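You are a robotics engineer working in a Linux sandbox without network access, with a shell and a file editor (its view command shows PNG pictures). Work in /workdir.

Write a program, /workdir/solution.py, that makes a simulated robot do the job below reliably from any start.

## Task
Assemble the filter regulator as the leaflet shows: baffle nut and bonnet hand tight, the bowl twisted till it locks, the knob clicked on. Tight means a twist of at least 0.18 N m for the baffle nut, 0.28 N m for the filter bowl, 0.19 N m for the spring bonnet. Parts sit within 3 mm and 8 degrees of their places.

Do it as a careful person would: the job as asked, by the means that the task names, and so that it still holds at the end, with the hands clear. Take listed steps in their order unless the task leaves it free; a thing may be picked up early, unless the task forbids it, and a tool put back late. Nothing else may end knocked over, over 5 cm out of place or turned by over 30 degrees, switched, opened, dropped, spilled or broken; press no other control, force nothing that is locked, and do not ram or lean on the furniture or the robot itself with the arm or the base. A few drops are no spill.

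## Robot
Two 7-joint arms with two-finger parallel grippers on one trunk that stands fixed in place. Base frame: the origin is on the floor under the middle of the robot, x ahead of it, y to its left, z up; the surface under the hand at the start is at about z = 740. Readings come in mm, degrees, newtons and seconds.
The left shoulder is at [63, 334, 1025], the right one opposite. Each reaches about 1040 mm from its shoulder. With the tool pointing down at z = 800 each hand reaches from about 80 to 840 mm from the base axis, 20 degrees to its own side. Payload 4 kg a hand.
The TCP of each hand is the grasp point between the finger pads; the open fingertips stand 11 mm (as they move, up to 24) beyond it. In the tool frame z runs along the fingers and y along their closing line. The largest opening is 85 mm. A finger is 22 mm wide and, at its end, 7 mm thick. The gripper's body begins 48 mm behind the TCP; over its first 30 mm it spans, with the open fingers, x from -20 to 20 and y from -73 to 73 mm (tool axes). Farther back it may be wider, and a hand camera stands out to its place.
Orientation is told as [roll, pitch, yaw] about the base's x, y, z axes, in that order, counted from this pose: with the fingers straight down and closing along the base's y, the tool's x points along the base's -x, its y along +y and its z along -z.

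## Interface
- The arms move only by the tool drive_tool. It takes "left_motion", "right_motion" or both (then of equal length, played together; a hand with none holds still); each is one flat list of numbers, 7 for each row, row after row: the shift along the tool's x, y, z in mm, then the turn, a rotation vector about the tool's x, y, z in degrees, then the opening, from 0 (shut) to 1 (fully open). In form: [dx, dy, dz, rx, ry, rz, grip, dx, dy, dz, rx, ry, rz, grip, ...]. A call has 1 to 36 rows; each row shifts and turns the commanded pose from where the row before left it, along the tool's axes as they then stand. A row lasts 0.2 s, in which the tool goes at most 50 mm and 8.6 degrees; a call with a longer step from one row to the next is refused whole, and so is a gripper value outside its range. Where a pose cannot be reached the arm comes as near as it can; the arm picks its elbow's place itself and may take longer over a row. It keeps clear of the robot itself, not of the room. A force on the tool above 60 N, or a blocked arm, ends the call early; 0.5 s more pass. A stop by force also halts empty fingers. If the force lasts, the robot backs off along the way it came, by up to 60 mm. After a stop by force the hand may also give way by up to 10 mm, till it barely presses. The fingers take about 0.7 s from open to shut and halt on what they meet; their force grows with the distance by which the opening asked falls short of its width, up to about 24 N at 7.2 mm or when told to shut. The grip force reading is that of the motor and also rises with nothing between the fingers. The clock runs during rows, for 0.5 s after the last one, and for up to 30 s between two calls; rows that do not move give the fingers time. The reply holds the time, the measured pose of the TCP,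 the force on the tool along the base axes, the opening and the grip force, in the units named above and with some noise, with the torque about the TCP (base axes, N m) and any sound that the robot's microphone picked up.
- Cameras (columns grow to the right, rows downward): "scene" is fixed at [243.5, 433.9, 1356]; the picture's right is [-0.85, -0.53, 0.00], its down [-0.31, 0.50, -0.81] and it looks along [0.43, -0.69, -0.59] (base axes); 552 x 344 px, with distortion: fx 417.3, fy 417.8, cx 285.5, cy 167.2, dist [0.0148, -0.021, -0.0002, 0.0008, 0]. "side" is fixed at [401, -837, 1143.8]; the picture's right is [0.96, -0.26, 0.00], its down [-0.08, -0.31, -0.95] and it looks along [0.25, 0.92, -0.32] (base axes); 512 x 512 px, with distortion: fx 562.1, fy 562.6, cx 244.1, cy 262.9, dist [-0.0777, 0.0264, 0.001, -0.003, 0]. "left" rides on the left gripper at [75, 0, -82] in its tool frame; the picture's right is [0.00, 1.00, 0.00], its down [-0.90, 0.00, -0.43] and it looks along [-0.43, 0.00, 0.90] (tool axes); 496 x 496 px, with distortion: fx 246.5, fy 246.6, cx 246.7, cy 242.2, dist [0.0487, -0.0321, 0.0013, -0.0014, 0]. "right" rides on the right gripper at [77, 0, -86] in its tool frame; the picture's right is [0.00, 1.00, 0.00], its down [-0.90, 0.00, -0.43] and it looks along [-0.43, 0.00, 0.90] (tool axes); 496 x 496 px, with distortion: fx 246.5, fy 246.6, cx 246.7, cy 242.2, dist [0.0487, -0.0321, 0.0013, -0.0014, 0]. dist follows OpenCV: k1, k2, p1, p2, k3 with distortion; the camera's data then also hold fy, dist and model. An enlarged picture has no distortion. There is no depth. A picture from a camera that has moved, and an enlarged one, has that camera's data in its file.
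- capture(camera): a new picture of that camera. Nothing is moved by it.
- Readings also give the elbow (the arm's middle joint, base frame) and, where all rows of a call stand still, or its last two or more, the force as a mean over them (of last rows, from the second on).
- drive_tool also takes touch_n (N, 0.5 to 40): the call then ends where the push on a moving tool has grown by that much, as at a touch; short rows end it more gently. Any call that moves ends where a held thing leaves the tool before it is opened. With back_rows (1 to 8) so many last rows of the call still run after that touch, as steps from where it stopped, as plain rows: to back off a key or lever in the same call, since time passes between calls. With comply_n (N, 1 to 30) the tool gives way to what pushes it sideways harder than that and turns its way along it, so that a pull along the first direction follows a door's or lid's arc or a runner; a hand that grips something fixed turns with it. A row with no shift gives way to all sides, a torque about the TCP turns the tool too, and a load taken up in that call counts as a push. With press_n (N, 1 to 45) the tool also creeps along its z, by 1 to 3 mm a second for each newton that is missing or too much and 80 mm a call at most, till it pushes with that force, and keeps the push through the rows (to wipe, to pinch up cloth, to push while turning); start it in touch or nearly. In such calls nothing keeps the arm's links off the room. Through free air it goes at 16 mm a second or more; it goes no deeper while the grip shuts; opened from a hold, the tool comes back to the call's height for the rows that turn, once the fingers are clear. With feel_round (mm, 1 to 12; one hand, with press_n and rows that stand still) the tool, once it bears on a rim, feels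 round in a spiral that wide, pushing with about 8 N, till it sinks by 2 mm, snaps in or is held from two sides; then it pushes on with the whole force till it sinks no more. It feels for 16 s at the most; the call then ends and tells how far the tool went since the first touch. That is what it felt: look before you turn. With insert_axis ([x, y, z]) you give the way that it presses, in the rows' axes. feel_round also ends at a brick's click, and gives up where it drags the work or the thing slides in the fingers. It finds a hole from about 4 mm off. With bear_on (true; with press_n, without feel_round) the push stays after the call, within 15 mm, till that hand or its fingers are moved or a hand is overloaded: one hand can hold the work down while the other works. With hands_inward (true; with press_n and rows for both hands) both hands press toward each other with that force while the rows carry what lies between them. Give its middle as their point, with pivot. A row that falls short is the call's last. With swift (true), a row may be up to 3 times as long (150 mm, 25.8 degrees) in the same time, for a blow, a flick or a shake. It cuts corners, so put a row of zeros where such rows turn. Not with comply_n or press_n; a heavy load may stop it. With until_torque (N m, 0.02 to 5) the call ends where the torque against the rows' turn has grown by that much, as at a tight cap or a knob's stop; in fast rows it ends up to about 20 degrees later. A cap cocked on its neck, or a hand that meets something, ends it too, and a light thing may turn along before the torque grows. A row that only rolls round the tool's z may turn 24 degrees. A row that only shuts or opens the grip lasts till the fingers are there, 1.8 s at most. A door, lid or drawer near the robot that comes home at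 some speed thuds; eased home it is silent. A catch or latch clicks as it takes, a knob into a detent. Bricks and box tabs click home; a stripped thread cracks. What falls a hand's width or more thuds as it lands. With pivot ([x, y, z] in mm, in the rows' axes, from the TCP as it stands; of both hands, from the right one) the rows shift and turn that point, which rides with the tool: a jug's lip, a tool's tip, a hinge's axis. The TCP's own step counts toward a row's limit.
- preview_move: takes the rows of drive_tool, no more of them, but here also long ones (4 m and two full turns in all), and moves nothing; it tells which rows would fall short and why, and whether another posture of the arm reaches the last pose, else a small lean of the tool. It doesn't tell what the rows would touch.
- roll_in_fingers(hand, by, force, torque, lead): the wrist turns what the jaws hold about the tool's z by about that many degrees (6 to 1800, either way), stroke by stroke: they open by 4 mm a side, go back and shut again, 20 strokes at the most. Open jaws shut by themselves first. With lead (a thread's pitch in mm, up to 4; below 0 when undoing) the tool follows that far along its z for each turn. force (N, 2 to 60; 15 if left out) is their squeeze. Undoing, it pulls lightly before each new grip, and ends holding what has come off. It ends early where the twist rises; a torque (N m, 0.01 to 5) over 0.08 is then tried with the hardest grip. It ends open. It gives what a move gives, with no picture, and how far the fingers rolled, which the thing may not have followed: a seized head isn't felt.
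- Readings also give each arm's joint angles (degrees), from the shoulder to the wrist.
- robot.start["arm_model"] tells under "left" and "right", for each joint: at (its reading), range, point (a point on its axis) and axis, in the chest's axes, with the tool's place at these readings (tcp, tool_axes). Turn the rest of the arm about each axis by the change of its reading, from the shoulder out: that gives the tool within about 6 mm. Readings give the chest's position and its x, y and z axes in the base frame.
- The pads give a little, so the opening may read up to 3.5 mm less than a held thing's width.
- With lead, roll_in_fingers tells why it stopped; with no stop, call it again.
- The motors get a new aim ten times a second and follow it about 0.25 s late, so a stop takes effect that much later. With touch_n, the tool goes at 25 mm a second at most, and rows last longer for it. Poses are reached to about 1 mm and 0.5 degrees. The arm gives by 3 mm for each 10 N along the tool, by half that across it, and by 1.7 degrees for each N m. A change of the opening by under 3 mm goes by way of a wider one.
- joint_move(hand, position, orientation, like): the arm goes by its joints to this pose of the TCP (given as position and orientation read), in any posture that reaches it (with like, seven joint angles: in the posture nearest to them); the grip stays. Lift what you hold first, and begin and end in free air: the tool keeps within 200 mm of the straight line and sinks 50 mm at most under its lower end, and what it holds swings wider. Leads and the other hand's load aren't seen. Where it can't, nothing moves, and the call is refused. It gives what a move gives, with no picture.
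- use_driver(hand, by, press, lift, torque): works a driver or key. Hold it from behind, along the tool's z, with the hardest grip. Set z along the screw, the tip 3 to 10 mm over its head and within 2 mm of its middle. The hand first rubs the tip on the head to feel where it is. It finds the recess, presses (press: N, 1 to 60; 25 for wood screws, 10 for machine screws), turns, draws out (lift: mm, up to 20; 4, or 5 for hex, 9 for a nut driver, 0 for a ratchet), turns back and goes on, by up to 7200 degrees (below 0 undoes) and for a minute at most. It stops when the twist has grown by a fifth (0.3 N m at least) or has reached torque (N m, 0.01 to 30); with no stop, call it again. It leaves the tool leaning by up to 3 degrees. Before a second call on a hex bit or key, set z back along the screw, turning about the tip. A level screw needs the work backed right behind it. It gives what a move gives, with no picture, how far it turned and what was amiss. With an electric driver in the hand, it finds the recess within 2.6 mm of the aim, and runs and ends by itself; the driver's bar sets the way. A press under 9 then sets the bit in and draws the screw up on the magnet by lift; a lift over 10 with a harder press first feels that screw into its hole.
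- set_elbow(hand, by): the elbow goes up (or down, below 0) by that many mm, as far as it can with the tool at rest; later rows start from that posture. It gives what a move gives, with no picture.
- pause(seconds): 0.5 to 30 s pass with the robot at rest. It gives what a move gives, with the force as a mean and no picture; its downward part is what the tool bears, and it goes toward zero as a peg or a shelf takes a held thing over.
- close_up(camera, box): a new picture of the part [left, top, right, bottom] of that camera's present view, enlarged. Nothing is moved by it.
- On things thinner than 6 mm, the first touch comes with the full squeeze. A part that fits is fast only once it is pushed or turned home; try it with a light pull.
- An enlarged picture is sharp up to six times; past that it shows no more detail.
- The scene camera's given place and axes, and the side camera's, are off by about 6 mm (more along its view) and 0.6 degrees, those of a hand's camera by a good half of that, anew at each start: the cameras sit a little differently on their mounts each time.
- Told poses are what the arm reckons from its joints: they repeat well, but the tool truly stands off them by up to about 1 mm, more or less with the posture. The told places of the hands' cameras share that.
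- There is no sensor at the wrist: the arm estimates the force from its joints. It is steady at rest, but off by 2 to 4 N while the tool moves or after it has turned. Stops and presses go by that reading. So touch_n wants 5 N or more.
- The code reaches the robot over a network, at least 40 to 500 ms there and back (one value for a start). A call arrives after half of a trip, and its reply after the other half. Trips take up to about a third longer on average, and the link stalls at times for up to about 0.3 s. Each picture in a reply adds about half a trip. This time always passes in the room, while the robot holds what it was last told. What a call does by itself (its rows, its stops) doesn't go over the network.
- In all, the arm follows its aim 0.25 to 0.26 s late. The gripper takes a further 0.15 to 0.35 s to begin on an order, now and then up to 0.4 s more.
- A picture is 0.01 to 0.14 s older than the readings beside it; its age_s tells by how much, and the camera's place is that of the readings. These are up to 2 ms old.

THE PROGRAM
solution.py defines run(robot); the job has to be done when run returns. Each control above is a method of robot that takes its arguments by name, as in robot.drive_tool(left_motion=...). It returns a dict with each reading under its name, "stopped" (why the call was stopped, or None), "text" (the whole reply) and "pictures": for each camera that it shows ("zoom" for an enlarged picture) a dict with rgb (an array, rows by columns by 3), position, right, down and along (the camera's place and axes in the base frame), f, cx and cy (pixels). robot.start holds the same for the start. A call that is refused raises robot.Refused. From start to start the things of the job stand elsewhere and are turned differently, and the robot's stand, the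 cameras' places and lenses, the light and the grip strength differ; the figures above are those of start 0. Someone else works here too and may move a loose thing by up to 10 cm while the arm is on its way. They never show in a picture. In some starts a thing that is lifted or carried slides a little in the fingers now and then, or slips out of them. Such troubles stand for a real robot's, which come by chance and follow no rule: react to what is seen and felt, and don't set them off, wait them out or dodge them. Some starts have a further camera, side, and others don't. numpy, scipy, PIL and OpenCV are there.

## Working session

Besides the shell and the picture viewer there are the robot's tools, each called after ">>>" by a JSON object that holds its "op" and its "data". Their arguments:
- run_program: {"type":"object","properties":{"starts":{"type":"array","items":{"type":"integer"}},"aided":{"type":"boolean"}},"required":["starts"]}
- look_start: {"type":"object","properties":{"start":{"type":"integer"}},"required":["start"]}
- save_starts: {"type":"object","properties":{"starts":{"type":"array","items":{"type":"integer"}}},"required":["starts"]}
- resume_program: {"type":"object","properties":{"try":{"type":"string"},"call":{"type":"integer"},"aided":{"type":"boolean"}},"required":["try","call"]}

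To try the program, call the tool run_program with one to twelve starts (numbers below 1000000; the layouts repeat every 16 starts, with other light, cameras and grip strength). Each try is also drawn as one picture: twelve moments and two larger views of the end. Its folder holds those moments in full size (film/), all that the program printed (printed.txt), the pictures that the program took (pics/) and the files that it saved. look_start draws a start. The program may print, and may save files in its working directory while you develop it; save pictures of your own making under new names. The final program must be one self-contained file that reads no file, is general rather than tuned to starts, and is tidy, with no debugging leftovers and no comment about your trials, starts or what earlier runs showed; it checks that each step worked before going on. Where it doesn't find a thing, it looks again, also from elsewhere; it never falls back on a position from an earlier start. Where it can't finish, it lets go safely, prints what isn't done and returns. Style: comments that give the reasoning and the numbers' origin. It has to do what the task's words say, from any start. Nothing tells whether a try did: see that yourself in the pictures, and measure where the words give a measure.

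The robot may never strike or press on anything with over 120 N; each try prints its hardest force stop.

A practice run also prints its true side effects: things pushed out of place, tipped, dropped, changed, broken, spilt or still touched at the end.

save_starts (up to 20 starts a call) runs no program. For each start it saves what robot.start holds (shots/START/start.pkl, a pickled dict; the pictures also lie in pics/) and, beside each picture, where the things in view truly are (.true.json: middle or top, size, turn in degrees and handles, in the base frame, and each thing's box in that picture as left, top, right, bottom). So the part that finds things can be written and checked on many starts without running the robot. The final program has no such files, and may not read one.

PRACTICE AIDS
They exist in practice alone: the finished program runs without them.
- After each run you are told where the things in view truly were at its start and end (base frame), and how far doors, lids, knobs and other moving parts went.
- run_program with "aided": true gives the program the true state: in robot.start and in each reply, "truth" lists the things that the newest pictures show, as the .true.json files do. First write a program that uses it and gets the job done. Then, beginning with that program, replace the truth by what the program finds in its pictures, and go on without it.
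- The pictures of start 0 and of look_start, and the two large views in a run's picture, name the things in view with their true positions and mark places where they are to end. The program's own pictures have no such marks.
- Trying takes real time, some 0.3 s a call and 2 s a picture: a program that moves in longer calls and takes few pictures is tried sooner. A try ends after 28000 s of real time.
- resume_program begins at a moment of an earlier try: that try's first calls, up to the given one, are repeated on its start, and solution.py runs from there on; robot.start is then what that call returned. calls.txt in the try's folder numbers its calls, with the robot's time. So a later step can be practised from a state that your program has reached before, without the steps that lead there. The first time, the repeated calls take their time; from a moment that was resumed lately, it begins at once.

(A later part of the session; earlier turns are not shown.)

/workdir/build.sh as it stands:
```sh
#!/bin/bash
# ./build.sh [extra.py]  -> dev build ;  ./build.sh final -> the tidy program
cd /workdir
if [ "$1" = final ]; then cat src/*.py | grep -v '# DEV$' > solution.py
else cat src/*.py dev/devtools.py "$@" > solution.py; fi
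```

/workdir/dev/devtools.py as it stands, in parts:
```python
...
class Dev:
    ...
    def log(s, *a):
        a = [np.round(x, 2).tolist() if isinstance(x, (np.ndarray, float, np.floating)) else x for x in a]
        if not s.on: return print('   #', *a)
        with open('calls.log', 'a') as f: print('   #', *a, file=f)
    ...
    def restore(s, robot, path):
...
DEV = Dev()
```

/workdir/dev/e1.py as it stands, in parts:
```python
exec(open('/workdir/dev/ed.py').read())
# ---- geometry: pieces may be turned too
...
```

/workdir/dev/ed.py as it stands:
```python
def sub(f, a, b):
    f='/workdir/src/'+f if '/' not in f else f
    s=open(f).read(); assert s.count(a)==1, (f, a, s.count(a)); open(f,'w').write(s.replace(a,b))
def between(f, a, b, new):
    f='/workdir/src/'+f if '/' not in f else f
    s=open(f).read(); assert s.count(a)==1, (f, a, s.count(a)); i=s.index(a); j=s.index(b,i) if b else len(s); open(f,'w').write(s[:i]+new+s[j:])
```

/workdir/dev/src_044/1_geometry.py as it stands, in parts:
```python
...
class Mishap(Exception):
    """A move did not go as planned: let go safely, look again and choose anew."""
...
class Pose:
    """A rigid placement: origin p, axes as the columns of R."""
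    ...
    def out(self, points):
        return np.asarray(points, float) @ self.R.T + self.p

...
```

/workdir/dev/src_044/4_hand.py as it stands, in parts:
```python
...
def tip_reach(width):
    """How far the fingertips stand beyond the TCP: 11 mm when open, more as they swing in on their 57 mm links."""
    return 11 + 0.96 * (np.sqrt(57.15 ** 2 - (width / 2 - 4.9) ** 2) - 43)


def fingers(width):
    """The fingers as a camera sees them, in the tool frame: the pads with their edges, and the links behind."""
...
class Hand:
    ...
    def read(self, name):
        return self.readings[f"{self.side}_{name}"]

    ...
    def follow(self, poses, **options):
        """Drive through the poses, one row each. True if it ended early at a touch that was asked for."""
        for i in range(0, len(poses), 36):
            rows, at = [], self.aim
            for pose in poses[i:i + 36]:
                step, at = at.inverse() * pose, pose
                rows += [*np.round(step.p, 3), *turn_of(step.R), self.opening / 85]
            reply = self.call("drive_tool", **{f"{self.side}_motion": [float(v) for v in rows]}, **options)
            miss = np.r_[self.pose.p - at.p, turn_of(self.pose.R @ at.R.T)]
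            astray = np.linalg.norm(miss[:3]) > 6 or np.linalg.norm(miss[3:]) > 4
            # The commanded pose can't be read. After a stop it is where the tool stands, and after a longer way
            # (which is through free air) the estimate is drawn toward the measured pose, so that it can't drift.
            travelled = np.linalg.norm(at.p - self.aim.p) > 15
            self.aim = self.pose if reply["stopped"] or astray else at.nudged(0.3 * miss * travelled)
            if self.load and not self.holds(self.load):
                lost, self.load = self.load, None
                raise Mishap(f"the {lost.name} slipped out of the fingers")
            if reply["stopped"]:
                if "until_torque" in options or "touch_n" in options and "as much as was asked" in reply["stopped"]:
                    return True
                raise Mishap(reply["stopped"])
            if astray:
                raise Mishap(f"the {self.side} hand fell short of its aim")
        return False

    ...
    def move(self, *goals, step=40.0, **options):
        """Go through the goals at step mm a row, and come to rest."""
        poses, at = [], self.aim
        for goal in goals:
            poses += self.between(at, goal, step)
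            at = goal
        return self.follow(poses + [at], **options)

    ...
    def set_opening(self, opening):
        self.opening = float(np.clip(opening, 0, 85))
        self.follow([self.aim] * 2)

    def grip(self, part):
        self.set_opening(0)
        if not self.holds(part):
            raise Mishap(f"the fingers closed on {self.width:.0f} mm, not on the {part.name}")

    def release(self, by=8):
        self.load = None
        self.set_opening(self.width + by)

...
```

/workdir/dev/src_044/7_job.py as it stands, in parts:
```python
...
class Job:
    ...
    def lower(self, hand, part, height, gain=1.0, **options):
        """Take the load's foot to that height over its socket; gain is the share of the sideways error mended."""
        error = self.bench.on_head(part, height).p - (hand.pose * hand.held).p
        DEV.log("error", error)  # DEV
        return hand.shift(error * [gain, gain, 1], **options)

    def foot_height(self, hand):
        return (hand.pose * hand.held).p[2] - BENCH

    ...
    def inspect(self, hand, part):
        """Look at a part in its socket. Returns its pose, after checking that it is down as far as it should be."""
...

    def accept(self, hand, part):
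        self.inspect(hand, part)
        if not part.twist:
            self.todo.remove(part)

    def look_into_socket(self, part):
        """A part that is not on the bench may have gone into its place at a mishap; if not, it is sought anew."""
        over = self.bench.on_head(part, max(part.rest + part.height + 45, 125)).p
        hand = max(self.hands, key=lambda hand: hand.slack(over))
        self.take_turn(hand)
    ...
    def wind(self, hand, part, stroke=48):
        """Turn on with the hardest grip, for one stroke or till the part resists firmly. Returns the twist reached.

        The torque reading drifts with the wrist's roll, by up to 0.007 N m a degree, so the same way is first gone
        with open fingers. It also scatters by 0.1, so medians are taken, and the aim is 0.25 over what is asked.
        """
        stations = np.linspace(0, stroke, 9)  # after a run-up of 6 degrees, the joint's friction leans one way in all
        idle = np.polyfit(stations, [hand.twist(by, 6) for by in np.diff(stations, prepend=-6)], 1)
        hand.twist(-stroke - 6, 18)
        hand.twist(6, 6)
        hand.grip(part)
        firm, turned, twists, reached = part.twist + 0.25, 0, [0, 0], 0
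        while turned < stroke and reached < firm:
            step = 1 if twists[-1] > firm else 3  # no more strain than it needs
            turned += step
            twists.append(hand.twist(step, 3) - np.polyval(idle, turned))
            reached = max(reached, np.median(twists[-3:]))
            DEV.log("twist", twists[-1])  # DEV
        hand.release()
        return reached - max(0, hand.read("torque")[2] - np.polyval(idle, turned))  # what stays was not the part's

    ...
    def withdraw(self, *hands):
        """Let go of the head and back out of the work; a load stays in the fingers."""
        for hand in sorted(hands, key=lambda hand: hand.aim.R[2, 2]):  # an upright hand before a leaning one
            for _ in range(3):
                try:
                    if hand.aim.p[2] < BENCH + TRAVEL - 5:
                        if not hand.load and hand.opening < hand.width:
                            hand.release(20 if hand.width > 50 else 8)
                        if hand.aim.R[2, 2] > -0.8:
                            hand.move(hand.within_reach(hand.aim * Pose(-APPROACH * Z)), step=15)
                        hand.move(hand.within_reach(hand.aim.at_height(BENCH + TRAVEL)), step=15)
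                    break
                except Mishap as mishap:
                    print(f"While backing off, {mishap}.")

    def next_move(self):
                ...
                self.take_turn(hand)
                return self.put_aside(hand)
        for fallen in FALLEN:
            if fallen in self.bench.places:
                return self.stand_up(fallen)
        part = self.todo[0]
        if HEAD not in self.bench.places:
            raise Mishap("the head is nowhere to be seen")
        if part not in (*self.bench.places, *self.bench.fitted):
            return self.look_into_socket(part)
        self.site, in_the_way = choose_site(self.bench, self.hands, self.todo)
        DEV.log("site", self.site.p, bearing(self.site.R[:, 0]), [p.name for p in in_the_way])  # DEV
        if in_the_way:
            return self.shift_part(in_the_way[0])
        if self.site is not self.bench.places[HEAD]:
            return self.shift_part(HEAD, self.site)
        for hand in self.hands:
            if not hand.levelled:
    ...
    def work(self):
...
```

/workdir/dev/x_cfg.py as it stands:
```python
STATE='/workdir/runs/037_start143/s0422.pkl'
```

```bash
cd /workdir; for s in 147 151; do echo == $s; n=$(grep -n "MISHAP" runs/044_start$s/calls.log | head -1 | cut -d: -f1); sed -n "$((n-62)),$((n+32))p" runs/044_start$s/calls.log | grep -v "# fit\|# twist\|# error" | cut -c1-215 | awk 'NR<9 || NR>22'; done
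```

```text
== 147
517 1143.4  right: 2 [662.0 -49.6 800.6] yaw 132.5 j -89 j3 -38 F [0.0 -0.6 -0.1] T 0.36 w 61.9 
518 1144.6  right: 2 [661.9 -49.5 800.7] yaw 130.2 j -91 j3 -38 F [-0.7 0.6 -0.6] T 0.13 w 61.9 
519 1145.8  right: 2 [661.9 -49.5 800.9] yaw 128.2 j -93 j3 -37 F [1.2 0.9 0.1] T -0.1 w 61.9 
520 1146.9  right: 2 [661.9 -49.6 800.8] yaw 125.8 j -95 j3 -37 F [0.7 -0.3 -0.6] T 0.12 w 61.9 
521 1148.1  right: 2 [661.9 -49.5 801.0] yaw 123.8 j -97 j3 -36 F [0.3 0.4 0.6] T 0.18 w 61.9 
522 1149.2  right: 2 [661.8 -49.5 801.0] yaw 121.5 j -99 j3 -36 F [1.0 -0.6 0.0] T 0.21 w 61.9 
523 1150.4  right: 2 [661.7 -49.6 800.9] yaw 119.2 j -101 j3 -35 F [0.7 0.1 -0.3] T 0.21 w 61.9 
524 1151.6  right: 2 [661.7 -49.8 800.7] yaw 117.0 j -103 j3 -35 F [0.6 1.2 -0.6] T 0.3 w 61.9 
539 1179.7  right: 4 [660.9 -50.4 901.9] yaw -0.1 j 134 j3 -69 F [0.0 -2.2 -2.8] T 0.31 w 50.7 
540 1182.3  left: 2 [659.9 54.0 766.9] yaw 90.2 j 86 j3 -50 F [2.1 -0.4 -0.8] T -0.27 w 75.7 
541 1184.4  left: 6 [659.0 99.1 812.3] yaw 90.2 j 86 j3 -52 F [1.4 -1.2 -0.7] T -0.2 w 75.7 
542 1186.6  left: 7 [659.3 99.3 900.8] yaw 90.2 j 82 j3 -54 F [1.4 -0.5 -1.6] T -0.37 w 75.7 
   # STATE 542
543 1189.5  right: 8 [630.1 -169.9 1031.7] yaw -0.1 j 139 j3 -75 F [0.6 -1.0 -1.8] T 0.47 w 84.8 
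544 1194.1  left: 17 [630.2 170.3 1031.2] yaw 0.1 j 146 j3 -53 F [1.7 -0.2 -1.3] T 0.01 w 85.3 
   # site [660.62, -8.91, 740.05] -89.59 []
   # set on setting knob right gap 8.0
549 1201.6  left: 11 [440.3 420.1 1020.6] yaw 0.2 j 164 j3 -73 F [1.6 0.3 -1.7] T -0.08 w 85.3 
550 1204.1  right: 6 [655.2 -227.4 901.0] yaw -0.1 j 139 j3 -72 F [-0.1 -0.4 -1.7] T 0.48 w 44.7 
551 1209.1  right: 21 touch_n: 14 [655.4 -227.0 801.0] yaw -0.1 j 135 j3 -68 F [1.3 -1.0 1.2] T 0.19 w 44.7 
553 1210.8  right: 2 [654.7 -227.5 801.3] yaw -0.1 j 135 j3 -68 F [0.8 0.0 0.6] T 0.12 w 44.7 
554 1213.2  right: 8 touch_n: 8 [654.8 -227.9 769.4] yaw -0.1 j 134 j3 -67 F [-0.3 -1.0 -0.9] T -0.25 w 44.7 
555 1215.4  right: 2 [654.9 -227.8 769.8] yaw -0.1 j 134 j3 -67 F [-0.3 -0.5 -0.6] T -0.23 w 32.5 g 39 
556 1216.8  right: 3 [654.9 -227.5 782.3] yaw -0.1 j 134 j3 -68 F [0.0 -1.3 -2.6] T -0.09 w 32.5 g 39 
557 1221.2  right: 18 [661.2 -48.7 866.7] yaw -0.1 j 132 j3 -68 F [-0.3 -2.5 1.3] T -0.15 w 32.5 g 40 
559 1223.6  right: 2 [662.0 -49.4 862.4] yaw -0.1 j 132 j3 -68 F [-0.7 -0.8 1.4] T 0.0 w 32.5 g 40 
560 1224.7  right: 2 [660.4 -49.2 860.0] yaw -0.1 j 132 j3 -68 F [-1.4 -0.4 0.9] T 0.05 w 32.5 g 39 
561 1225.9  right: 2 [661.2 -49.0 859.0] yaw -0.1 j 132 j3 -68 F [0.2 -1.2 -1.9] T -0.07 w 32.5 g 39 
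562 1228.6  right: 12 touch_n: 6 [661.2 -49.0 847.2] yaw -0.1 j 132 j3 -68 F [-1.2 -0.1 3.6] T 0.0 w 32.5 g 39 stopped: TOUCH row 10
563 1230.9  right: 8 touch_n: 14 [660.9 -49.3 846.1] yaw -0.2 j 131 j3 -67 F [-2.9 -2.0 12.1] T -0.03 w 32.5 g 39 heard: snap
   # MISHAP the right hand fell short of its aim
564 1232.7  right: 5 [661.0 -49.4 892.8] yaw 0.0 j 134 j3 -67 F [1.4 0.7 -8.6] T -0.13 w 32.5 g 39 
565 1233.8  right: 2 [661.5 -48.8 901.5] yaw 0.0 j 134 j3 -67 F [0.8 -0.4 -9.6] T -0.13 w 32.5 g 39 
   # STATE 565
566 1236.2  right: 8 [630.4 -171.6 1030.4] yaw 0.1 j 140 j3 -73 F [1.4 -0.9 -9.2] T -0.01 w 32.5 g 39 
567 1239.2  left: 11 [630.7 169.9 1030.0] yaw 0.1 j 145 j3 -55 F [1.2 0.5 -0.1] T 0.02 w 85.3 
576 1289.4  left: 7 [539.9 259.8 1030.6] yaw 0.1 j 145 j3 -62 F [0.7 -0.3 -0.9] T 0.07 w 85.3 
577 1291.6  right: 7 [540.4 -261.0 1030.1] yaw 0.1 j 135 j3 -82 F [0.5 0.5 -8.7] T -0.01 w 32.5 g 39 
585 1341.3  left: 7 [680.6 300.1 1000.3] yaw 0.2 j 160 j3 -54 F [0.6 -0.4 -1.2] T 0.05 w 85.3 
586 1343.6  right: 7 [680.9 -299.9 1000.9] yaw 0.1 j 154 j3 -74 F [0.3 -0.5 -9.4] T 0.01 w 32.8 g 39 
== 151
506 1095.1  left: 6 touch_n: 8 [499.4 68.6 800.2] yaw -114.5 j -82 j3 17 F [1.5 0.2 0.5] T 0.05 w 61.9 
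507 1096.2  left: 2 [499.2 68.4 800.3] yaw -120.4 j -78 j3 16 F [1.4 1.1 1.2] T 0.14 w 61.9 
508 1097.3  left: 2 [500.0 68.1 800.0] yaw -122.7 j -76 j3 15 F [0.8 0.8 0.3] T 0.09 w 61.9 
509 1098.5  left: 2 [500.1 68.1 799.9] yaw -124.7 j -74 j3 15 F [0.5 1.1 1.0] T 0.06 w 61.9 
510 1099.6  left: 2 [499.8 68.6 800.1] yaw -127.1 j -72 j3 14 F [1.1 0.5 0.7] T 0.07 w 61.9 
511 1100.8  left: 2 [499.7 68.4 800.0] yaw -129.3 j -70 j3 14 F [0.7 1.2 0.9] T -0.05 w 61.9 
512 1102.0  left: 2 [499.6 68.3 800.1] yaw -131.7 j -69 j3 13 F [2.1 1.2 -0.2] T -0.02 w 61.9 
513 1103.1  left: 2 [499.7 68.5 800.0] yaw -133.9 j -67 j3 12 F [1.5 1.6 0.5] T -0.02 w 61.9 
528 1123.1  left: 5 [499.4 69.0 862.3] yaw -138.7 j -64 j3 12 F [1.7 1.7 1.7] T 0.07 w 41.3 
529 1130.1  left: 31 [500.1 69.1 862.7] yaw 0.0 j 121 j3 -45 F [-2.8 0.4 -4.3] T -0.2 w 51.1 
   # inspect [-0.0, 0.03, 35.81]
531 1133.5  left: 2 [500.0 68.9 862.7] yaw 0.1 j 121 j3 -45 F [-2.8 0.8 -4.0] T -0.19 w 71.3 
532 1135.2  left: 4 [499.9 68.0 899.9] yaw 0.1 j 123 j3 -47 F [-2.8 -0.2 -4.8] T -0.07 w 71.3 
533 1136.9  right: 2 [496.9 -35.5 766.2] yaw -91.0 j 44 j3 -62 F [2.5 1.3 -0.5] T 0.3 w 76.1 
534 1138.8  right: 6 [496.4 -81.8 811.9] yaw -91.0 j 47 j3 -69 F [0.0 0.0 0.0] T -0.04 w 76.1 
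535 1141.0  right: 7 [496.0 -81.5 900.4] yaw -91.0 j 46 j3 -78 F [1.4 -0.3 -0.6] T 0.07 w 76.1 
   # STATE 535
536 1143.9  left: 9 [630.3 170.4 1029.9] yaw 0.1 j 148 j3 -47 F [-2.3 0.0 -6.3] T -0.04 w 85.2 
537 1148.5  right: 17 [630.0 -170.3 1029.4] yaw 0.3 j 138 j3 -81 F [2.0 -2.2 1.1] T 0.27 w 84.7 
   # site [498.17, 28.29, 740.27] 88.95 []
   # set on setting knob right gap 8.0
542 1155.5  left: 11 [440.0 419.0 1020.0] yaw 0.1 j 169 j3 -66 F [-2.3 0.0 -5.1] T 0.0 w 85.2 
543 1158.2  right: 7 [665.3 -261.5 899.6] yaw 0.3 j 141 j3 -79 F [0.2 0.5 0.1] T 0.25 w 44.9 
544 1163.2  right: 21 touch_n: 14 [665.0 -261.0 800.0] yaw -0.2 j 137 j3 -75 F [0.1 -0.7 1.2] T 0.02 w 44.9 
546 1164.8  right: 2 [665.6 -260.2 800.2] yaw -0.2 j 137 j3 -75 F [-0.3 -0.3 2.2] T 0.0 w 44.9 
547 1167.2  right: 8 touch_n: 8 [665.7 -260.4 767.9] yaw -0.2 j 136 j3 -74 F [-0.4 0.0 -0.9] T -0.05 w 44.9 
548 1168.9  right: 2 [665.9 -260.4 768.3] yaw -0.2 j 136 j3 -74 F [-1.2 -0.6 -1.3] T -0.08 w 31.9 g 22 
549 1170.2  right: 3 [665.6 -260.6 780.3] yaw -0.2 j 136 j3 -75 F [0.3 -0.6 -2.1] T 0.04 w 31.9 g 23 
550 1177.6  right: 33 [498.7 67.4 869.7] yaw 0.2 j 102 j3 -76 F [-0.1 -3.4 4.8] T 0.06 w 31.9 g 22 
552 1179.9  right: 2 [499.1 67.9 869.5] yaw 0.1 j 102 j3 -76 F [0.4 -2.1 9.2] T -0.03 w 31.9 g 23 
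553 1181.1  right: 2 [499.9 68.2 868.9] yaw 0.1 j 102 j3 -76 F [0.7 -1.8 13.0] T -0.11 w 31.9 g 23 
   # MISHAP the right hand fell short of its aim
554 1182.6  right: 4 [498.0 68.0 890.9] yaw 0.2 j 103 j3 -77 F [-0.1 1.0 -1.8] T 0.08 w 31.9 g 23 
555 1183.8  right: 2 [497.8 68.0 900.9] yaw 0.2 j 103 j3 -78 F [0.0 0.0 -2.4] T 0.0 w 31.9 g 23 
   # STATE 555
556 1186.7  right: 11 [629.1 -170.7 1030.6] yaw -0.3 j 137 j3 -82 F [0.5 -0.8 -1.8] T 0.01 w 31.9 g 23 
557 1189.6  left: 11 [630.8 170.2 1030.9] yaw 0.1 j 147 j3 -50 F [-4.0 -0.7 -4.4] T -0.04 w 85.2 
561 1196.4  left: 11 [439.5 419.7 1020.8] yaw 0.1 j 166 j3 -70 F [-2.8 -0.9 -4.6] T -0.07 w 85.2 
562 1199.9  right: 14 [629.4 -170.6 787.8] yaw 0.3 j 126 j3 -76 F [0.7 0.3 -1.7] T 0.08 w 31.9 g 23 
563 1201.5  right: 9 touch_n: 6 [629.9 -170.6 784.0] yaw 0.2 j 126 j3 -75 F [-1.3 -2.7 1.8] T -0.14 w 31.9 g 23 stopped: TOUCH row 4
564 1203.1  right: 2 [629.9 -170.5 784.1] yaw -0.3 j 126 j3 -75 F [-0.3 -1.1 0.3] T -0.15 w 43.9 
565 1204.4  right: 3 [629.7 -170.7 811.0] yaw -0.3 j 126 j3 -76 F [-0.6 -0.6 -1.6] T -0.02 w 43.9 
   # STATE 565
566 1206.9  right: 9 [629.1 -170.8 1030.3] yaw -0.2 j 137 j3 -81 F [-1.2 -0.9 0.1] T -0.15 w 84.7 
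567 1209.9  left: 11 [630.4 170.3 1030.2] yaw 0.1 j 146 j3 -53 F [-3.6 0.1 -5.0] T -0.03 w 85.2 
   # site [498.14, 28.26, 740.26] 88.95 []
   # set on setting knob right gap 8.0
572 1217.2  left: 11 [439.9 419.3 1020.3] yaw 0.1 j 165 j3 -72 F [-2.3 0.4 -5.2] T 0.02 w 85.2 
573 1220.3  right: 8 [633.3 -172.6 900.0] yaw -40.2 j 91 j3 -74 F [-0.5 0.1 0.1] T 0.03 w 44.9 
574 1225.3  right: 21 touch_n: 14 [633.2 -172.4 799.9] yaw -40.1 j 88 j3 -70 F [0.2 -1.2 -0.5] T -0.08 w 44.9 
576 1226.9  right: 2 [633.8 -171.3 800.2] yaw -40.1 j 88 j3 -70 F [0.5 -0.9 -0.4] T -0.04 w 44.9 
577 1229.3  right: 8 touch_n: 8 [633.3 -171.6 768.4] yaw -40.1 j 87 j3 -69 F [2.8 -0.4 -0.8] T -0.12 w 44.9 
578 1230.8  right: 2 [633.3 -171.5 768.7] yaw -40.1 j 87 j3 -69 F [1.7 0.3 -0.7] T -0.11 w 31.9 g 23 
579 1232.1  right: 3 [633.5 -171.2 780.8] yaw -40.1 j 87 j3 -69 F [0.0 0.3 -2.1] T -0.14 w 31.9 g 23 
580 1238.3  right: 27 [499.3 67.6 865.8] yaw -40.1 j 64 j3 -70 F [0.9 -0.4 -0.1] T -0.05 w 31.9 g 23 
582 1241.0  right: 2 [498.3 68.0 861.4] yaw -40.0 j 63 j3 -71 F [0.1 1.1 -1.5] T -0.05 w 31.9 g 22 
```

```bash
cd /workdir; python3 dev/sm.py runs/044_start* | grep -E "==|bonnet|!!" | sed 's/.*FOOT//' | cut -c1-260; grep -h heard runs/044_start*/calls.log | grep -v "heard: snap" | cut -c1-250
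```

```text
== runs/044_start144
391 !!  the range spring is not where it was
 41.43 I[0.0,0.2,40.22] I[-0.0,0.13,41.43] R540 R161s .21 .2 .38 .39 .42 .35 I[0.0,0.07,36.29]
== runs/044_start145
378 shift spring bonnet right lean 8
 41.4 I[-0.0,0.04,40.95] I[0.0,-0.0,40.94] R540 R161s .34 .56 .57 I[-0.0,0.04,35.95]
== runs/044_start146
 41.42 I[-0.0,0.02,41.06] I[0.0,0.03,41.15] R540 R166s .26 .33 .45 .5 I[-0.0,0.05,36.13]
== runs/044_start147
 41.28 I[0.0,-0.11,40.62] I[0.0,-0.19,39.69] R540 R162s .32 .34 .77 .98 I[0.0,-0.08,35.75]
563 !!  the right hand fell short of its aim
604 !!  stopped in row 11 (right hand): the force on the tool passed its limit at 60 N (the readings are from after the stop); the commanded pose is now the measured one <605:: pop stops so far: 1 the hardest at 60 N>
== runs/044_start148
55 !!  the head slipped out of the fingers
 41.16 I[0.0,0.04,40.88] I[0.0,0.23,40.18] R540 R163s .42 .56 .5 I[-0.0,0.33,35.02]
== runs/044_start149
2 shift spring bonnet right lean 0
23 !!  the spring bonnet is not where it was
391 !!  the range spring slipped out of the fingers I[-0.17,-3.19,38.49]
402 !!  the range spring does not show in its place on the head
433 shift spring bonnet right lean 8
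 41.38 I[-0.31,-0.36,40.4] I[-0.0,0.21,41.2] R540 R191s .23 .29 .31 .39 .27 .22 R232s .22 .42 .47 .42 .3 .39 .22 I[-0.0,0.1,36.05]
== runs/044_start150
 40.93 I[-0.0,-0.27,41.41] I[0.0,-0.21,41.62] R540 R151s .13 .23 .38 .35 .26 .5 I[0.0,-0.17,36.64]
== runs/044_start151
 41.14 I[0.0,0.1,40.87] I[0.0,-0.01,40.9] R540 R172s .21 .18 .16 .33 .31 .33 I[-0.0,0.03,35.81]
553 !!  the right hand fell short of its aim
== runs/044_start152
 41.09 I[-0.0,0.1,40.97] I[-0.0,0.1,41.09] R540 R172s .18 .28 .97 .81 I[-0.0,0.14,35.95]
== runs/044_start153
86 !!  the swirl ring is not where it was
 41.66 I[0.0,0.11,41.21] I[0.0,-0.08,41.05] R540 R168s .29 .22 .27 .23 .15 .49 I[0.0,-0.04,36.02]
== runs/044_start154
 41.58 I[-0.0,-0.02,40.89] I[0.0,-0.15,40.55] R540 R172s .34 .33 .39 .69 .85 I[0.0,-0.04,36.07]
== runs/044_start155
 41.07 I[0.0,-0.02,41.21] I[0.0,-0.04,41.02] R540 R172s .24 .34 .73 .74 I[0.0,-0.03,35.97]
605 1453.2  right: 7 [568.3 -125.1 901.3] yaw 0.0 j 120 j3 -73 F [2.0 0.0 -2.2] T -0.05 w 31.7 g 36 heard: pop stops so far: 1 the hardest at 60 N
```

```bash
cd /workdir; awk '/STATE 535/,/STATE 565/' runs/044_start151/calls.log | grep -E "fit|error|MISHAP" | cut -c1-160; awk '/STATE 565/,0' runs/044_start147/calls.log | grep -vE "fit.*(fallen|head)" | sed -n '5,60p' | cut -c1-170; cat mont.py
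```

```text
   # fit 186 setting knob [665.2, -261.4, -0.0] d [0.1, 0.0, -0.0] q 0.68
   # fit 187 head [498.2, 28.3, 0.3] d [-0.3, -0.1, -0.0] yaw 88.9 q 0.55
   # fit 188 setting knob [665.8, -260.5, -0.0] d [0.6, 0.8, 0.0] q 0.89
   # fit 189 setting knob [497.7, 68.0, 101.1] d [-0.7, 0.7, -0.0] tilt [0.1, -0.6] q 0.12
   # fit 190 setting knob [498.4, 66.9, 94.5] d [0.0, -0.5, -4.6] tilt [-0.9, 0.2] q 0.21
   # fit 191 head [497.8, 28.0, 0.3] d [-0.3, -0.2, 0.0] yaw 88.9 q 0.54
   # error [-0.11, 0.9, -2.43]
   # error [-0.69, 0.34, -3.73]
   # MISHAP the right hand fell short of its aim
   # fit 192 head [498.1, 28.2, 0.3] d [0.3, 0.2, -0.0] yaw 88.8 q 0.53
577 1291.6  right: 7 [540.4 -261.0 1030.1] yaw 0.1 j 135 j3 -82 F [0.5 0.5 -8.7] T -0.01 w 32.5 g 39 
585 1341.3  left: 7 [680.6 300.1 1000.3] yaw 0.2 j 160 j3 -54 F [0.6 -0.4 -1.2] T 0.05 w 85.3 
586 1343.6  right: 7 [680.9 -299.9 1000.9] yaw 0.1 j 154 j3 -74 F [0.3 -0.5 -9.4] T 0.01 w 32.8 g 39 
594 1393.9  right: 9 [560.4 -130.8 960.8] yaw 0.1 j 123 j3 -76 F [2.3 -0.4 -9.8] T -0.14 w 32.8 g 39 
595 1396.5  left: 9 [559.9 130.1 961.4] yaw 0.1 j 132 j3 -56 F [1.2 2.0 0.0] T -0.02 w 85.3 
603 1448.2  left: 11 [440.1 421.3 1021.1] yaw 0.2 j 164 j3 -74 F [1.3 -0.5 -1.7] T -0.03 w 85.3 
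604 1451.0  right: 16 [567.6 -125.3 820.7] yaw 0.1 j 116 j3 -69 F [-1.3 -1.5 -0.1] T -0.08 w 31.7 g 36 stopped: stopped in row 11 (right hand): the force on the tool pass
   # MISHAP stopped in row 11 (right hand): the force on the tool passed its limit at 60 N (the readings are from after the stop); the commanded pose is now the measured 
605 1453.2  right: 7 [568.3 -125.1 901.3] yaw 0.0 j 120 j3 -73 F [2.0 0.0 -2.2] T -0.05 w 31.7 g 36 heard: pop stops so far: 1 the hardest at 60 N
   # STATE 605
606 1455.3  right: 7 [630.0 -170.1 1031.5] yaw -0.4 j 139 j3 -73 F [1.8 0.8 -1.5] T 0.01 w 31.7 g 37 stops so far: 1 the hardest at 60 N
607 1458.3  left: 11 [630.6 171.0 1030.4] yaw 0.2 j 145 j3 -55 F [1.7 1.3 -0.7] T -0.16 w 85.3 stops so far: 1 the hardest at 60 N
615 1505.8  right: 7 [539.4 -259.6 1031.3] yaw 0.0 j 134 j3 -83 F [2.3 0.3 -1.4] T 0.0 w 31.7 g 37 stops so far: 1 the hardest at 60 N
616 1508.0  left: 7 [539.8 260.8 1030.4] yaw 0.2 j 145 j3 -63 F [2.4 0.3 -0.2] T 0.01 w 85.3 stops so far: 1 the hardest at 60 N
624 1556.5  right: 7 [680.1 -299.7 1001.6] yaw 0.0 j 154 j3 -74 F [1.5 0.2 -2.5] T -0.04 w 31.7 g 36 stops so far: 1 the hardest at 60 N
625 1558.6  left: 7 [680.4 300.9 1000.8] yaw 0.2 j 159 j3 -54 F [0.1 0.6 -1.9] T -0.05 w 85.3 stops so far: 1 the hardest at 60 N
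633 1602.6  right: 9 [560.0 -130.1 961.2] yaw 0.0 j 122 j3 -76 F [2.2 -0.5 -1.7] T -0.04 w 31.7 g 36 stops so far: 1 the hardest at 60 N
634 1605.2  left: 9 [559.8 130.5 961.1] yaw 0.2 j 131 j3 -57 F [1.1 0.7 -0.4] T 0.0 w 85.3 stops so far: 1 the hardest at 60 N
642 1661.5  left: 11 [440.0 419.9 1021.0] yaw 0.2 j 163 j3 -75 F [1.3 0.6 -1.5] T 0.02 w 85.3 stops so far: 1 the hardest at 60 N
643 1665.6  right: 17 [649.4 -170.6 781.9] yaw 0.0 j 130 j3 -66 F [1.7 1.5 0.3] T 0.04 w 31.7 g 37 stops so far: 1 the hardest at 60 N
644 1668.2  right: 9 touch_n: 6 [649.6 -170.5 767.3] yaw 0.0 j 130 j3 -66 F [-0.6 -1.5 -0.8] T 0.15 w 31.7 g 36 stops so far: 1 the hardest at 60 N
645 1670.0  right: 2 [649.8 -170.7 767.5] yaw 0.0 j 130 j3 -66 F [0.5 -1.0 -0.1] T 0.18 w 43.9 stops so far: 1 the hardest at 60 N
646 1671.3  right: 3 [650.0 -170.4 794.5] yaw 0.0 j 131 j3 -67 F [0.7 -2.1 -3.2] T -0.06 w 43.9 stops so far: 1 the hardest at 60 N
   # STATE 646
647 1673.9  right: 9 [630.4 -170.1 1030.8] yaw -0.1 j 139 j3 -74 F [0.7 -1.9 -1.5] T -0.04 w 85.3 stops so far: 1 the hardest at 60 N
648 1676.9  left: 11 [629.5 169.0 1030.7] yaw -0.2 j 145 j3 -56 F [0.3 0.0 -1.0] T 0.1 w 85.3 stops so far: 1 the hardest at 60 N
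   # fit 282 setting knob [646.5, -172.0, -0.0] d [-2.7, -1.5, -0.0] q 0.82
   # site [561.01, -85.45, 739.99] -85.25 []
   # set on setting knob right gap 8.0
653 1684.9  left: 11 [440.1 419.3 1022.2] yaw -0.2 j 163 j3 -75 F [0.1 1.0 -0.3] T -0.04 w 85.3 stops so far: 1 the hardest at 60 N
654 1687.9  right: 8 [646.6 -172.6 901.0] yaw -40.0 j 97 j3 -65 F [-0.5 -1.3 -0.9] T -0.14 w 43.9 stops so far: 1 the hardest at 60 N
655 1692.9  right: 21 touch_n: 14 [646.2 -172.2 801.3] yaw -39.9 j 93 j3 -61 F [1.3 -1.0 -0.2] T 0.08 w 43.9 stops so far: 1 the hardest at 60 N
   # fit 283 setting knob [646.2, -171.5, -0.1] d [-0.3, 0.5, -0.0] q 0.89
657 1694.7  right: 2 [646.2 -172.1 801.1] yaw -39.9 j 93 j3 -61 F [0.7 -0.4 -0.7] T 0.06 w 43.9 stops so far: 1 the hardest at 60 N
658 1697.0  right: 8 touch_n: 8 [646.3 -171.3 768.6] yaw -39.9 j 92 j3 -61 F [-2.0 -0.8 0.9] T 0.19 w 43.9 stops so far: 1 the hardest at 60 N
659 1699.1  right: 2 [646.4 -171.3 768.9] yaw -39.9 j 92 j3 -61 F [-1.4 -1.1 1.2] T 0.19 w 32.5 g 40 stops so far: 1 the hardest at 60 N
660 1700.5  right: 3 [646.2 -170.9 780.9] yaw -39.9 j 92 j3 -61 F [-1.0 -0.2 -2.1] T -0.16 w 32.5 g 39 stops so far: 1 the hardest at 60 N
661 1703.9  right: 13 [564.3 -125.3 865.8] yaw -39.9 j 81 j3 -66 F [-0.9 0.6 0.1] T -0.09 w 32.5 g 40 stops so far: 1 the hardest at 60 N
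   # fit 284 setting knob [564.9, -125.0, 96.8] d [0.3, -0.2, 0.0] q 0.78
   # fit 285 setting knob [564.7, -124.9, 97.1] d [0.0, -0.0, 2.3] q 0.77
   # error [-0.16, 0.92, -4.87]
663 1706.6  right: 2 [564.8 -125.1 860.7] yaw -39.9 j 81 j3 -65 F [-0.5 0.2 0.1] T -0.03 w 32.5 g 40 stops so far: 1 the hardest at 60 N
   # error [-0.66, 0.72, -1.27]
664 1707.7  right: 2 [564.4 -124.4 859.8] yaw -39.9 j 81 j3 -65 F [-0.6 0.2 1.3] T 0.0 w 32.5 g 40 stops so far: 1 the hardest at 60 N
   # error [-0.26, 0.02, -1.87]
665 1708.9  right: 2 [564.1 -124.3 857.5] yaw -39.9 j 81 j3 -65 F [-1.4 0.3 0.9] T -0.05 w 32.5 g 40 stops so far: 1 the hardest at 60 N
   # error [0.04, -0.08, -15.57]
666 1712.2  right: 12 touch_n: 6 [564.1 -124.7 845.2] yaw -39.9 j 80 j3 -64 F [1.1 0.6 0.2] T 0.12 w 32.5 g 40 stopped: TOUCH row 12 heard: snap stops so far: 1 the harde
   # foot at 76.26 snap
667 1713.7  right: 2 [564.1 -124.7 845.2] yaw -39.9 j 80 j3 -64 F [0.9 1.0 0.0] T 0.11 w 40.3 stops so far: 1 the hardest at 60 N
668 1715.5  right: 5 [564.6 -124.6 877.0] yaw -39.9 j 82 j3 -66 F [-0.7 0.8 -3.0] T -0.11 w 40.3 stops so far: 1 the hardest at 60 N
669 1717.0  right: 2 [564.5 -124.7 876.8] yaw -39.9 j 82 j3 -66 F [-0.8 1.2 -3.3] T -0.05 w 54.3 stops so far: 1 the hardest at 60 N
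   # fit 288 setting knob [564.3, -124.6, 76.0] d [-0.2, -0.1, -0.0] q 0.86
   # inspect [-0.11, -0.14, 75.85]
671 1719.8  right: 3 [564.3 -124.8 901.4] yaw -39.9 j 83 j3 -66 F [0.5 -0.2 -3.1] T -0.24 w 54.3 stops so far: 1 the hardest at 60 N
672 1721.3  left: 4 [439.7 420.1 1022.1] yaw -0.2 j 163 j3 -75 F [0.8 0.8 -0.4] T 0.08 w 85.3 stops so far: 1 the hardest at 60 N
import sys
from PIL import Image, ImageDraw
def mont(out, files, cols=3, scale=1.0):
    ims=[Image.open(f).convert('RGB') for f in files]
    ims=[i.resize((int(i.width*scale),int(i.height*scale)),Image.LANCZOS) if scale!=1 else i for i in ims]
    W=max(i.width for i in ims);H=max(i.height for i in ims)
    rows=(len(ims)+cols-1)//cols
    M=Image.new('RGB',(W*cols,H*rows))
    d=ImageDraw.Draw(M)
    for k,i in enumerate(ims):
        M.paste(i,((k%cols)*W,(k//cols)*H))
        d.text(((k%cols)*W+3,(k//cols)*H+3),files[k].split('/')[-1],fill=(255,255,0))
    M.save(out)
if __name__=='__main__':
    mont(sys.argv[1],sys.argv[4:],int(sys.argv[2]),float(sys.argv[3]))
```

```bash
cd /workdir; python3 mont.py /tmp/m.png 3 0.9 runs/044_start151/f189.jpg runs/044_start151/f190.jpg runs/044_start147/f284.jpg; cat src/2_vision.py | sed -n '/^def search/,$p'
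```

```text
def search(view, shape, pose, others, shifts):
    """The best of the shifted poses, by how much of the outline lies on edges, and that share."""
    P, _, normal = seen_edges(view, view.eye, shape, pose, others)
    if len(P) < 20:
        return pose, 0.0
    some = np.linspace(0, len(P) - 1, min(len(P), 300)).astype(int)
    P, normal = pose.out(P[some]), normal[some]
    scores = []
    for chunk in np.array_split(shifts, len(shifts) // 500 + 1):
        uv = view.project(P + chunk[:, None])
        strength = np.linalg.norm(view.gradient(uv, normal[None]), axis=-1) * view.within(uv)
        scores.extend(np.tanh(strength / (8 * view.grain)).mean(1))
    far = (shifts ** 2).sum(1)
    scores *= 1 - 0.1 * far / far.max()  # of two that fit alike, the nearer is likelier
    return pose.moved(shifts[np.argmax(scores)]), max(scores)


def nearest_edges(view, uv, normal, span):
    """How far along each normal the nearest clear edge lies (pixels), and how far it can be trusted."""
    s = np.arange(-np.ceil(span) - 1, np.ceil(span) + 1.1, 0.5)
    strip, along = uv[:, None] + s[:, None] * normal[:, None], normal[:, None, ::-1] * [1, -1]
    m = np.linalg.norm(sum(view.gradient(strip + k * along, normal[:, None]) for k in (-1.5, 0, 1.5)), axis=-1) / 3
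    mid = m[:, 1:-1]
    trust = np.clip((mid / view.grain - 1.8) / 4, 0, 1) * (mid >= m[:, :-2]) * (mid > m[:, 2:])
    i, k = np.arange(len(uv)), np.argmax(trust * mid ** 0.25 * np.exp(-(s[1:-1] / span) ** 2), 1)
    a, b, c = m[i, k], m[i, k + 1], m[i, k + 2]
    return s[k + 1] + 0.25 * np.clip((a - c) / np.minimum(a - 2 * b + c, -1e-9), -1, 1), trust[i, k]


def refine(scene, x, spread):
    """Adjust x till the outlines of scene(x), a list of (view, eye, shape, pose, others), lie on the edges.

    spread tells how far each unknown may be off. Returns x and the share of the outlines that was matched.
    """
    first = x = np.array(x, float)
    prior = 1 / np.asarray(spread, float) ** 2
    for span in (0.9, 0.6, 0.4, 0.3):  # edges are sought ever nearer to the outline
        terms = []
        for view, eye, shape, pose, others in scene(x):
            P, uv, normal = seen_edges(view, eye, shape, pose, others)
            pixels = max(1.5, span * view.scale(pose.p))
            offset, trust = nearest_edges(view, uv, normal, pixels)
            terms.append((P, uv + offset[:, None] * normal, normal / (0.3 * pixels), trust))

        def misfit(x):
            return np.concatenate([((view.project(pose.out(P), eye) - goal) * normal).sum(1)
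                                   for (view, eye, _, pose, _), (P, goal, normal, _) in zip(scene(x), terms)])
        trust, r = np.concatenate([term[3] for term in terms]), misfit(x)
        J = np.stack([(misfit(x + 0.01 * e) - r) / 0.01 for e in np.eye(len(x))], 1)
        step = np.zeros(len(x))
        for _ in range(6):  # reweighting drops the points that caught a wrong edge
            w = trust / (1 + (r + J @ step) ** 2) ** 2
            step = np.linalg.solve((J.T * w) @ J + np.diag(prior), -(J.T * w) @ r - prior * (x - first))
        x = x + step
    matched = (np.abs(r + J @ step) < 1.5) & (trust > 0.1)
    return x, matched.mean() if len(matched) > 20 else 0.0


def fit(view, shape, guess, others=(), reach=(4, 4, 0), axes=np.eye(3), tilt=0.01, yaws=(0,)):
    """The pose of a shape near a guess, and the share of its outline that was matched.

    It is sought within reach of the guess along the axes, and at the yaws; it may lean by about tilt.
    """
    shifts = grid(max(0.6 if all(reach) else 0.35, 2 / view.scale(guess.p)), *reach) @ axes.T
    leads = [search(view, shape, guess.nudged([0, 0, 0, 0, 0, yaw]), others, shifts) for yaw in yaws]
    fits = []
    for rough, _ in sorted(leads, key=lambda lead: -lead[1])[:3]:
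        def placed(x):
            return rough.nudged(np.r_[axes @ x[:3], x[3:]])
        x, share = refine(lambda x: [(view, view.eye, shape, placed(x), others)], np.zeros(6),
                          [*np.clip(reach, 0.02, 3), tilt, tilt, max(0.01, np.ptp(yaws) / 3)])
        fits.append((placed(x), share))
    return max(fits, key=lambda found: found[1])


def paint_match(view, part, pose, others=()):
    """How well the visible faces of a part at that pose have its colours."""
    matches = []
    for paint, P in part.patches:
        P = pose.out(P)[in_sight(view, view.eye, pose.out(P), [(part.shape, pose), *others])]
        if len(P) > 8:
            matches.append(likeness(sample(view.tint, view.project(P)), paint).mean())
    return float(np.mean(matches)) if matches else 0.0
```

View /tmp/m.png

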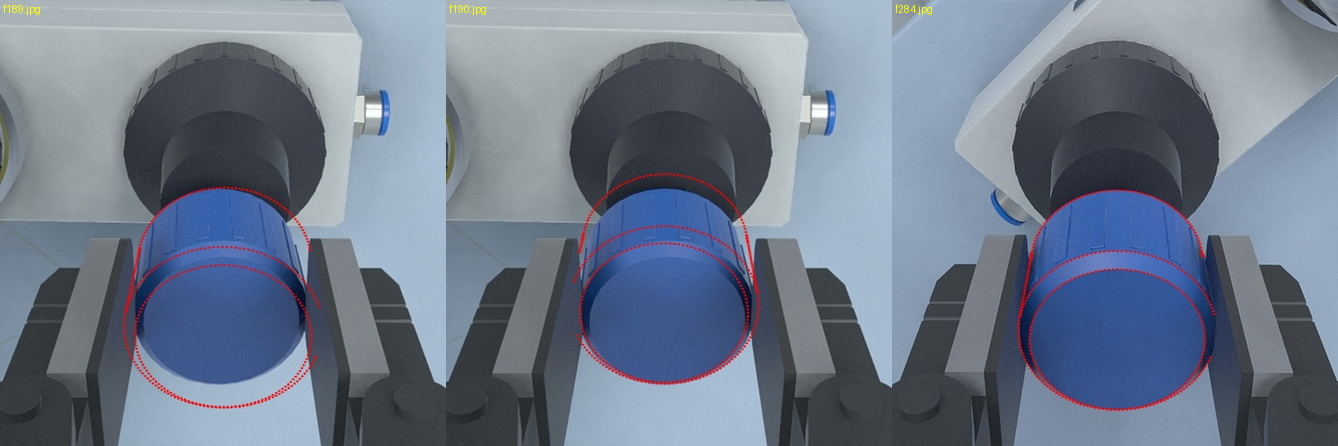

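```bash
cd /workdir; for d in runs/044_start* runs/037_start*; do grep -B2 "foot at 7[0-9]" $d/calls.log | grep -E "touch_n|foot" | sed -E 's/.*(touch_n: [0-9]+) .*F (\[[^]]*\]).* g ([0-9]+)(.*)/\1 \2 g\3\4/' | tr '\n' ' ' | cut -c1-170; echo; done; grep -n "until_torque\|heard" src/*.py
```

```text
touch_n: 6 [1.2 -2.1 0.1] g29 stopped: TOUCH row 13 heard: snap    # foot at 76.37 snap 

touch_n: 6 [1.0 1.3 -1.2] g36 stopped: TOUCH row 12 heard: snap    # foot at 76.01 snap 

touch_n: 6 [1.0 1.3 1.3] g37 stopped: TOUCH row 12 heard: snap    # foot at 76.23 snap 

touch_n: 6 [1.1 0.6 0.2] g40 stopped: TOUCH row 12 heard: snap stops so far: 1 the hardest at 60 N    # foot at 76.26 snap 

touch_n: 6 [1.7 1.2 0.6] g37 stopped: TOUCH row 12 heard: snap    # foot at 76.35 snap 

touch_n: 6 [1.8 0.8 0.1] g24 stopped: TOUCH row 12 heard: snap    # foot at 75.54 snap 

touch_n: 6 [-1.6 -0.7 0.6] g24 stopped: TOUCH row 12 heard: snap    # foot at 76.11 snap 

touch_n: 6 [2.0 1.5 -1.0] g23 stopped: TOUCH row 11 heard: snap    # foot at 76.29 snap 

touch_n: 6 [1.3 0.1 -1.5] g40 stopped: TOUCH row 13 heard: snap    # foot at 76.16 snap 

touch_n: 6 [1.0 0.9 0.6] g25 stopped: TOUCH row 12 heard: snap    # foot at 76.39 snap 

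touch_n: 6 [-0.4 1.7 0.5] g33 stopped: TOUCH row 13 heard: snap    # foot at 76.53 snap 

touch_n: 6 [-0.3 -0.5 -0.6] g34 stopped: TOUCH row 12 heard: snap    # foot at 76.31 snap 

touch_n: 6 [-0.2 0.8 4.8] g23 heard: snap    # foot at 76.32 snap 

touch_n: 6 [0.7 1.3 -0.8] g21 stopped: TOUCH row 11 heard: snap    # foot at 76.9 snap 

touch_n: 6 [0.3 -1.2 4.6] g24 heard: snap    # foot at 76.37 snap 

touch_n: 6 [-0.6 -1.7 2.3] g36 heard: snap    # foot at 75.95 snap 

touch_n: 6 [-0.3 -0.8 3.9] g27 heard: snap    # foot at 76.09 snap 

touch_n: 6 [0.5 -0.4 -1.0] g44 stopped: TOUCH row 12 heard: snap    # foot at 76.22 snap 

touch_n: 6 [0.8 -1.6 4.8] g29 heard: snap    # foot at 76.39 snap 

touch_n: 6 [1.3 -0.3 -1.1] g27 stopped: TOUCH row 12 heard: snap    # foot at 76.08 snap 

touch_n: 6 [-2.1 0.4 5.2] g32 heard: snap    # foot at 76.41 snap 

touch_n: 6 [1.5 1.8 1.3] g41 stopped: TOUCH row 12 heard: snap    # foot at 76.2 snap 

touch_n: 6 [0.2 -0.7 4.6] g42 heard: snap    # foot at 76.27 snap 

touch_n: 6 [-0.7 0.5 -0.4] g22 stopped: TOUCH row 11 heard: snap    # foot at 76.68 snap 

src/4_hand.py:58:        self.heard = ""
src/4_hand.py:126:        self.heard += str(reply.get("heard", ""))
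src/4_hand.py:148:                if "until_torque" in options or "touch_n" in options and "as much as was asked" in reply["stopped"]:
src/7_job.py:192:            if self.foot_height(hand) < part.rest + 1 and (hand.heard or not part.snap):
src/7_job.py:194:        DEV.log("foot at", self.foot_height(hand), hand.heard)  # DEV
src/7_job.py:207:        hand.heard = ""
```

```bash
cd /workdir; cat > /tmp/e.py <<'EOF'
exec(open('/workdir/dev/ed.py').read())
sub('4_hand.py', '        self.heard = ""\n', '        self.clicked = False  # whether a catch has been heard to take since the fingers last shut\n')
sub('4_hand.py', '        self.heard += str(reply.get("heard", ""))\n', '        self.clicked |= "snap" in str(reply.get("heard"))\n')
sub('4_hand.py', '''            astray = np.linalg.norm(miss[:3]) > 6 or np.linalg.norm(miss[3:]) > 4
''', '''            allowed = 6 + 0.3 * options.get("touch_n", 0)  # the arm gives by 0.3 mm for each newton
            astray = np.linalg.norm(miss[:3]) > allowed or np.linalg.norm(miss[3:]) > 4
''')
sub('4_hand.py', '''if "until_torque" in options or "touch_n" in options and "as much''', '''if "touch_n" in options and "as much''')
sub('4_hand.py', '''    def grip(self, part):
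        self.set_opening(0)
''', '''    def grip(self, part):
        self.clicked = False
        self.set_opening(0)
''')
sub('7_job.py', '''            if self.foot_height(hand) < part.rest + 1 and (hand.heard or not part.snap):
                break
        DEV.log("foot at", self.foot_height(hand), hand.heard)  # DEV
        return self.foot_height(hand) < part.rest + 2
''', '''            if hand.clicked if part.snap else self.foot_height(hand) < part.rest + 1:
                break
        DEV.log("foot at", self.foot_height(hand), "snap" * hand.clicked)  # DEV
        return hand.clicked or self.foot_height(hand) < part.rest + 2
''')
sub('7_job.py', '        hand.heard = ""\n', '')
sub('7_job.py', '''        """Let go of the head and back out of the work; a load stays in the fingers."""''',
 '''        """Back out of the work. A load stays in the fingers, unless it has clicked on and would lift the head."""''')
sub('7_job.py', '''                        if not hand.load and hand.opening < hand.width:''', '''                        if (hand.clicked or not hand.load) and hand.opening < hand.width:''')
sub('7_job.py', '''            step = 1 if twists[-1] > firm else 3  # no more strain than it needs
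''', '''            step = 0.5 if twists[-1] > firm else stroke / 16  # at a hard stop, each degree adds 0.25 N m
''')
EOF
python3 /tmp/e.py; awk 'length>120{print FILENAME": "FNR}' src/*.py; sed -n '/def withdraw/,/def next_move/p' src/7_job.py; sed -n 560,564p runs/044_start147/calls.txt
```

```text
    def withdraw(self, *hands):
        """Back out of the work. A load stays in the fingers, unless it has clicked on and would lift the head."""
        for hand in sorted(hands, key=lambda hand: hand.aim.R[2, 2]):  # an upright hand before a leaning one
            for _ in range(3):
                try:
                    if hand.aim.p[2] < BENCH + TRAVEL - 5:
                        if (hand.clicked or not hand.load) and hand.opening < hand.width:
                            hand.release(20 if hand.width > 50 else 8)
                        if hand.aim.R[2, 2] > -0.8:
                            hand.move(hand.within_reach(hand.aim * Pose(-APPROACH * Z)), step=15)
                        hand.move(hand.within_reach(hand.aim.at_height(BENCH + TRAVEL)), step=15)
                    break
                except Mishap as mishap:
                    print(f"While backing off, {mishap}.")

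    def next_move(self):
560 1224.7 s drive_tool
561 1225.9 s drive_tool
562 1228.6 s drive_tool
563 1230.9 s drive_tool
564 1232.7 s drive_tool
```

```bash
cd /workdir; cat > /tmp/e.py <<'EOF'
exec(open('/workdir/dev/ed.py').read())
sub('7_job.py', '''    def accept(self, hand, part):
        self.inspect(hand, part)
        if not part.twist:
''', '''    def accept(self, hand, part):
        """Check a part that was let go. Resting on its catch, the knob looks as if on, so unheard it gets a push."""
        place, over = self.inspect(hand, part), hand.aim
        if part.snap and not hand.clicked:
            hand.set_opening(0)
            hand.move(Pose(place.out((part.height + tip_reach(0) - 8) * Z), over.R), step=1.5, touch_n=part.snap)
            hand.move(over)
        if not part.twist:
''')
sub('7_job.py', '''        if part not in (*self.bench.places, *self.bench.fitted):
''', '''        if part not in self.bench.places and not (part.twist and part in self.bench.fitted):
''')
EOF
python3 /tmp/e.py; awk 'length>120{print FILENAME": "FNR}' src/*.py
cat > dev/x_knob.py <<'EOF'


def run(robot):
    job = DEV.restore(robot, STATE)
    for h in job.hands: h.aim = h.pose; h.clicked = False
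    DEV.state = lambda j: None
    home = job.push_home
    def dropped(hand, part):   # the knob leaves the fingers just above its catch
        job.push_home = home
        job.lower(hand, part, 81, 0.3, step=1.5); hand.release()
        raise Mishap("test: dropped")
    def late(hand, part):   # a mishap right after the click
        job.push_home = home
        home(hand, part)
        raise Mishap("test: after the click")
    job.push_home = {'dropped': dropped, 'late': late}[CASE]
    job.work()
EOF
printf "STATE='/workdir/runs/044_start147/s0542.pkl'\nCASE='dropped'\n" > dev/x_cfg.py; ./build.sh dev/x_knob.py dev/x_cfg.py; python3 -c "import solution"
```

```text
(no output)
```

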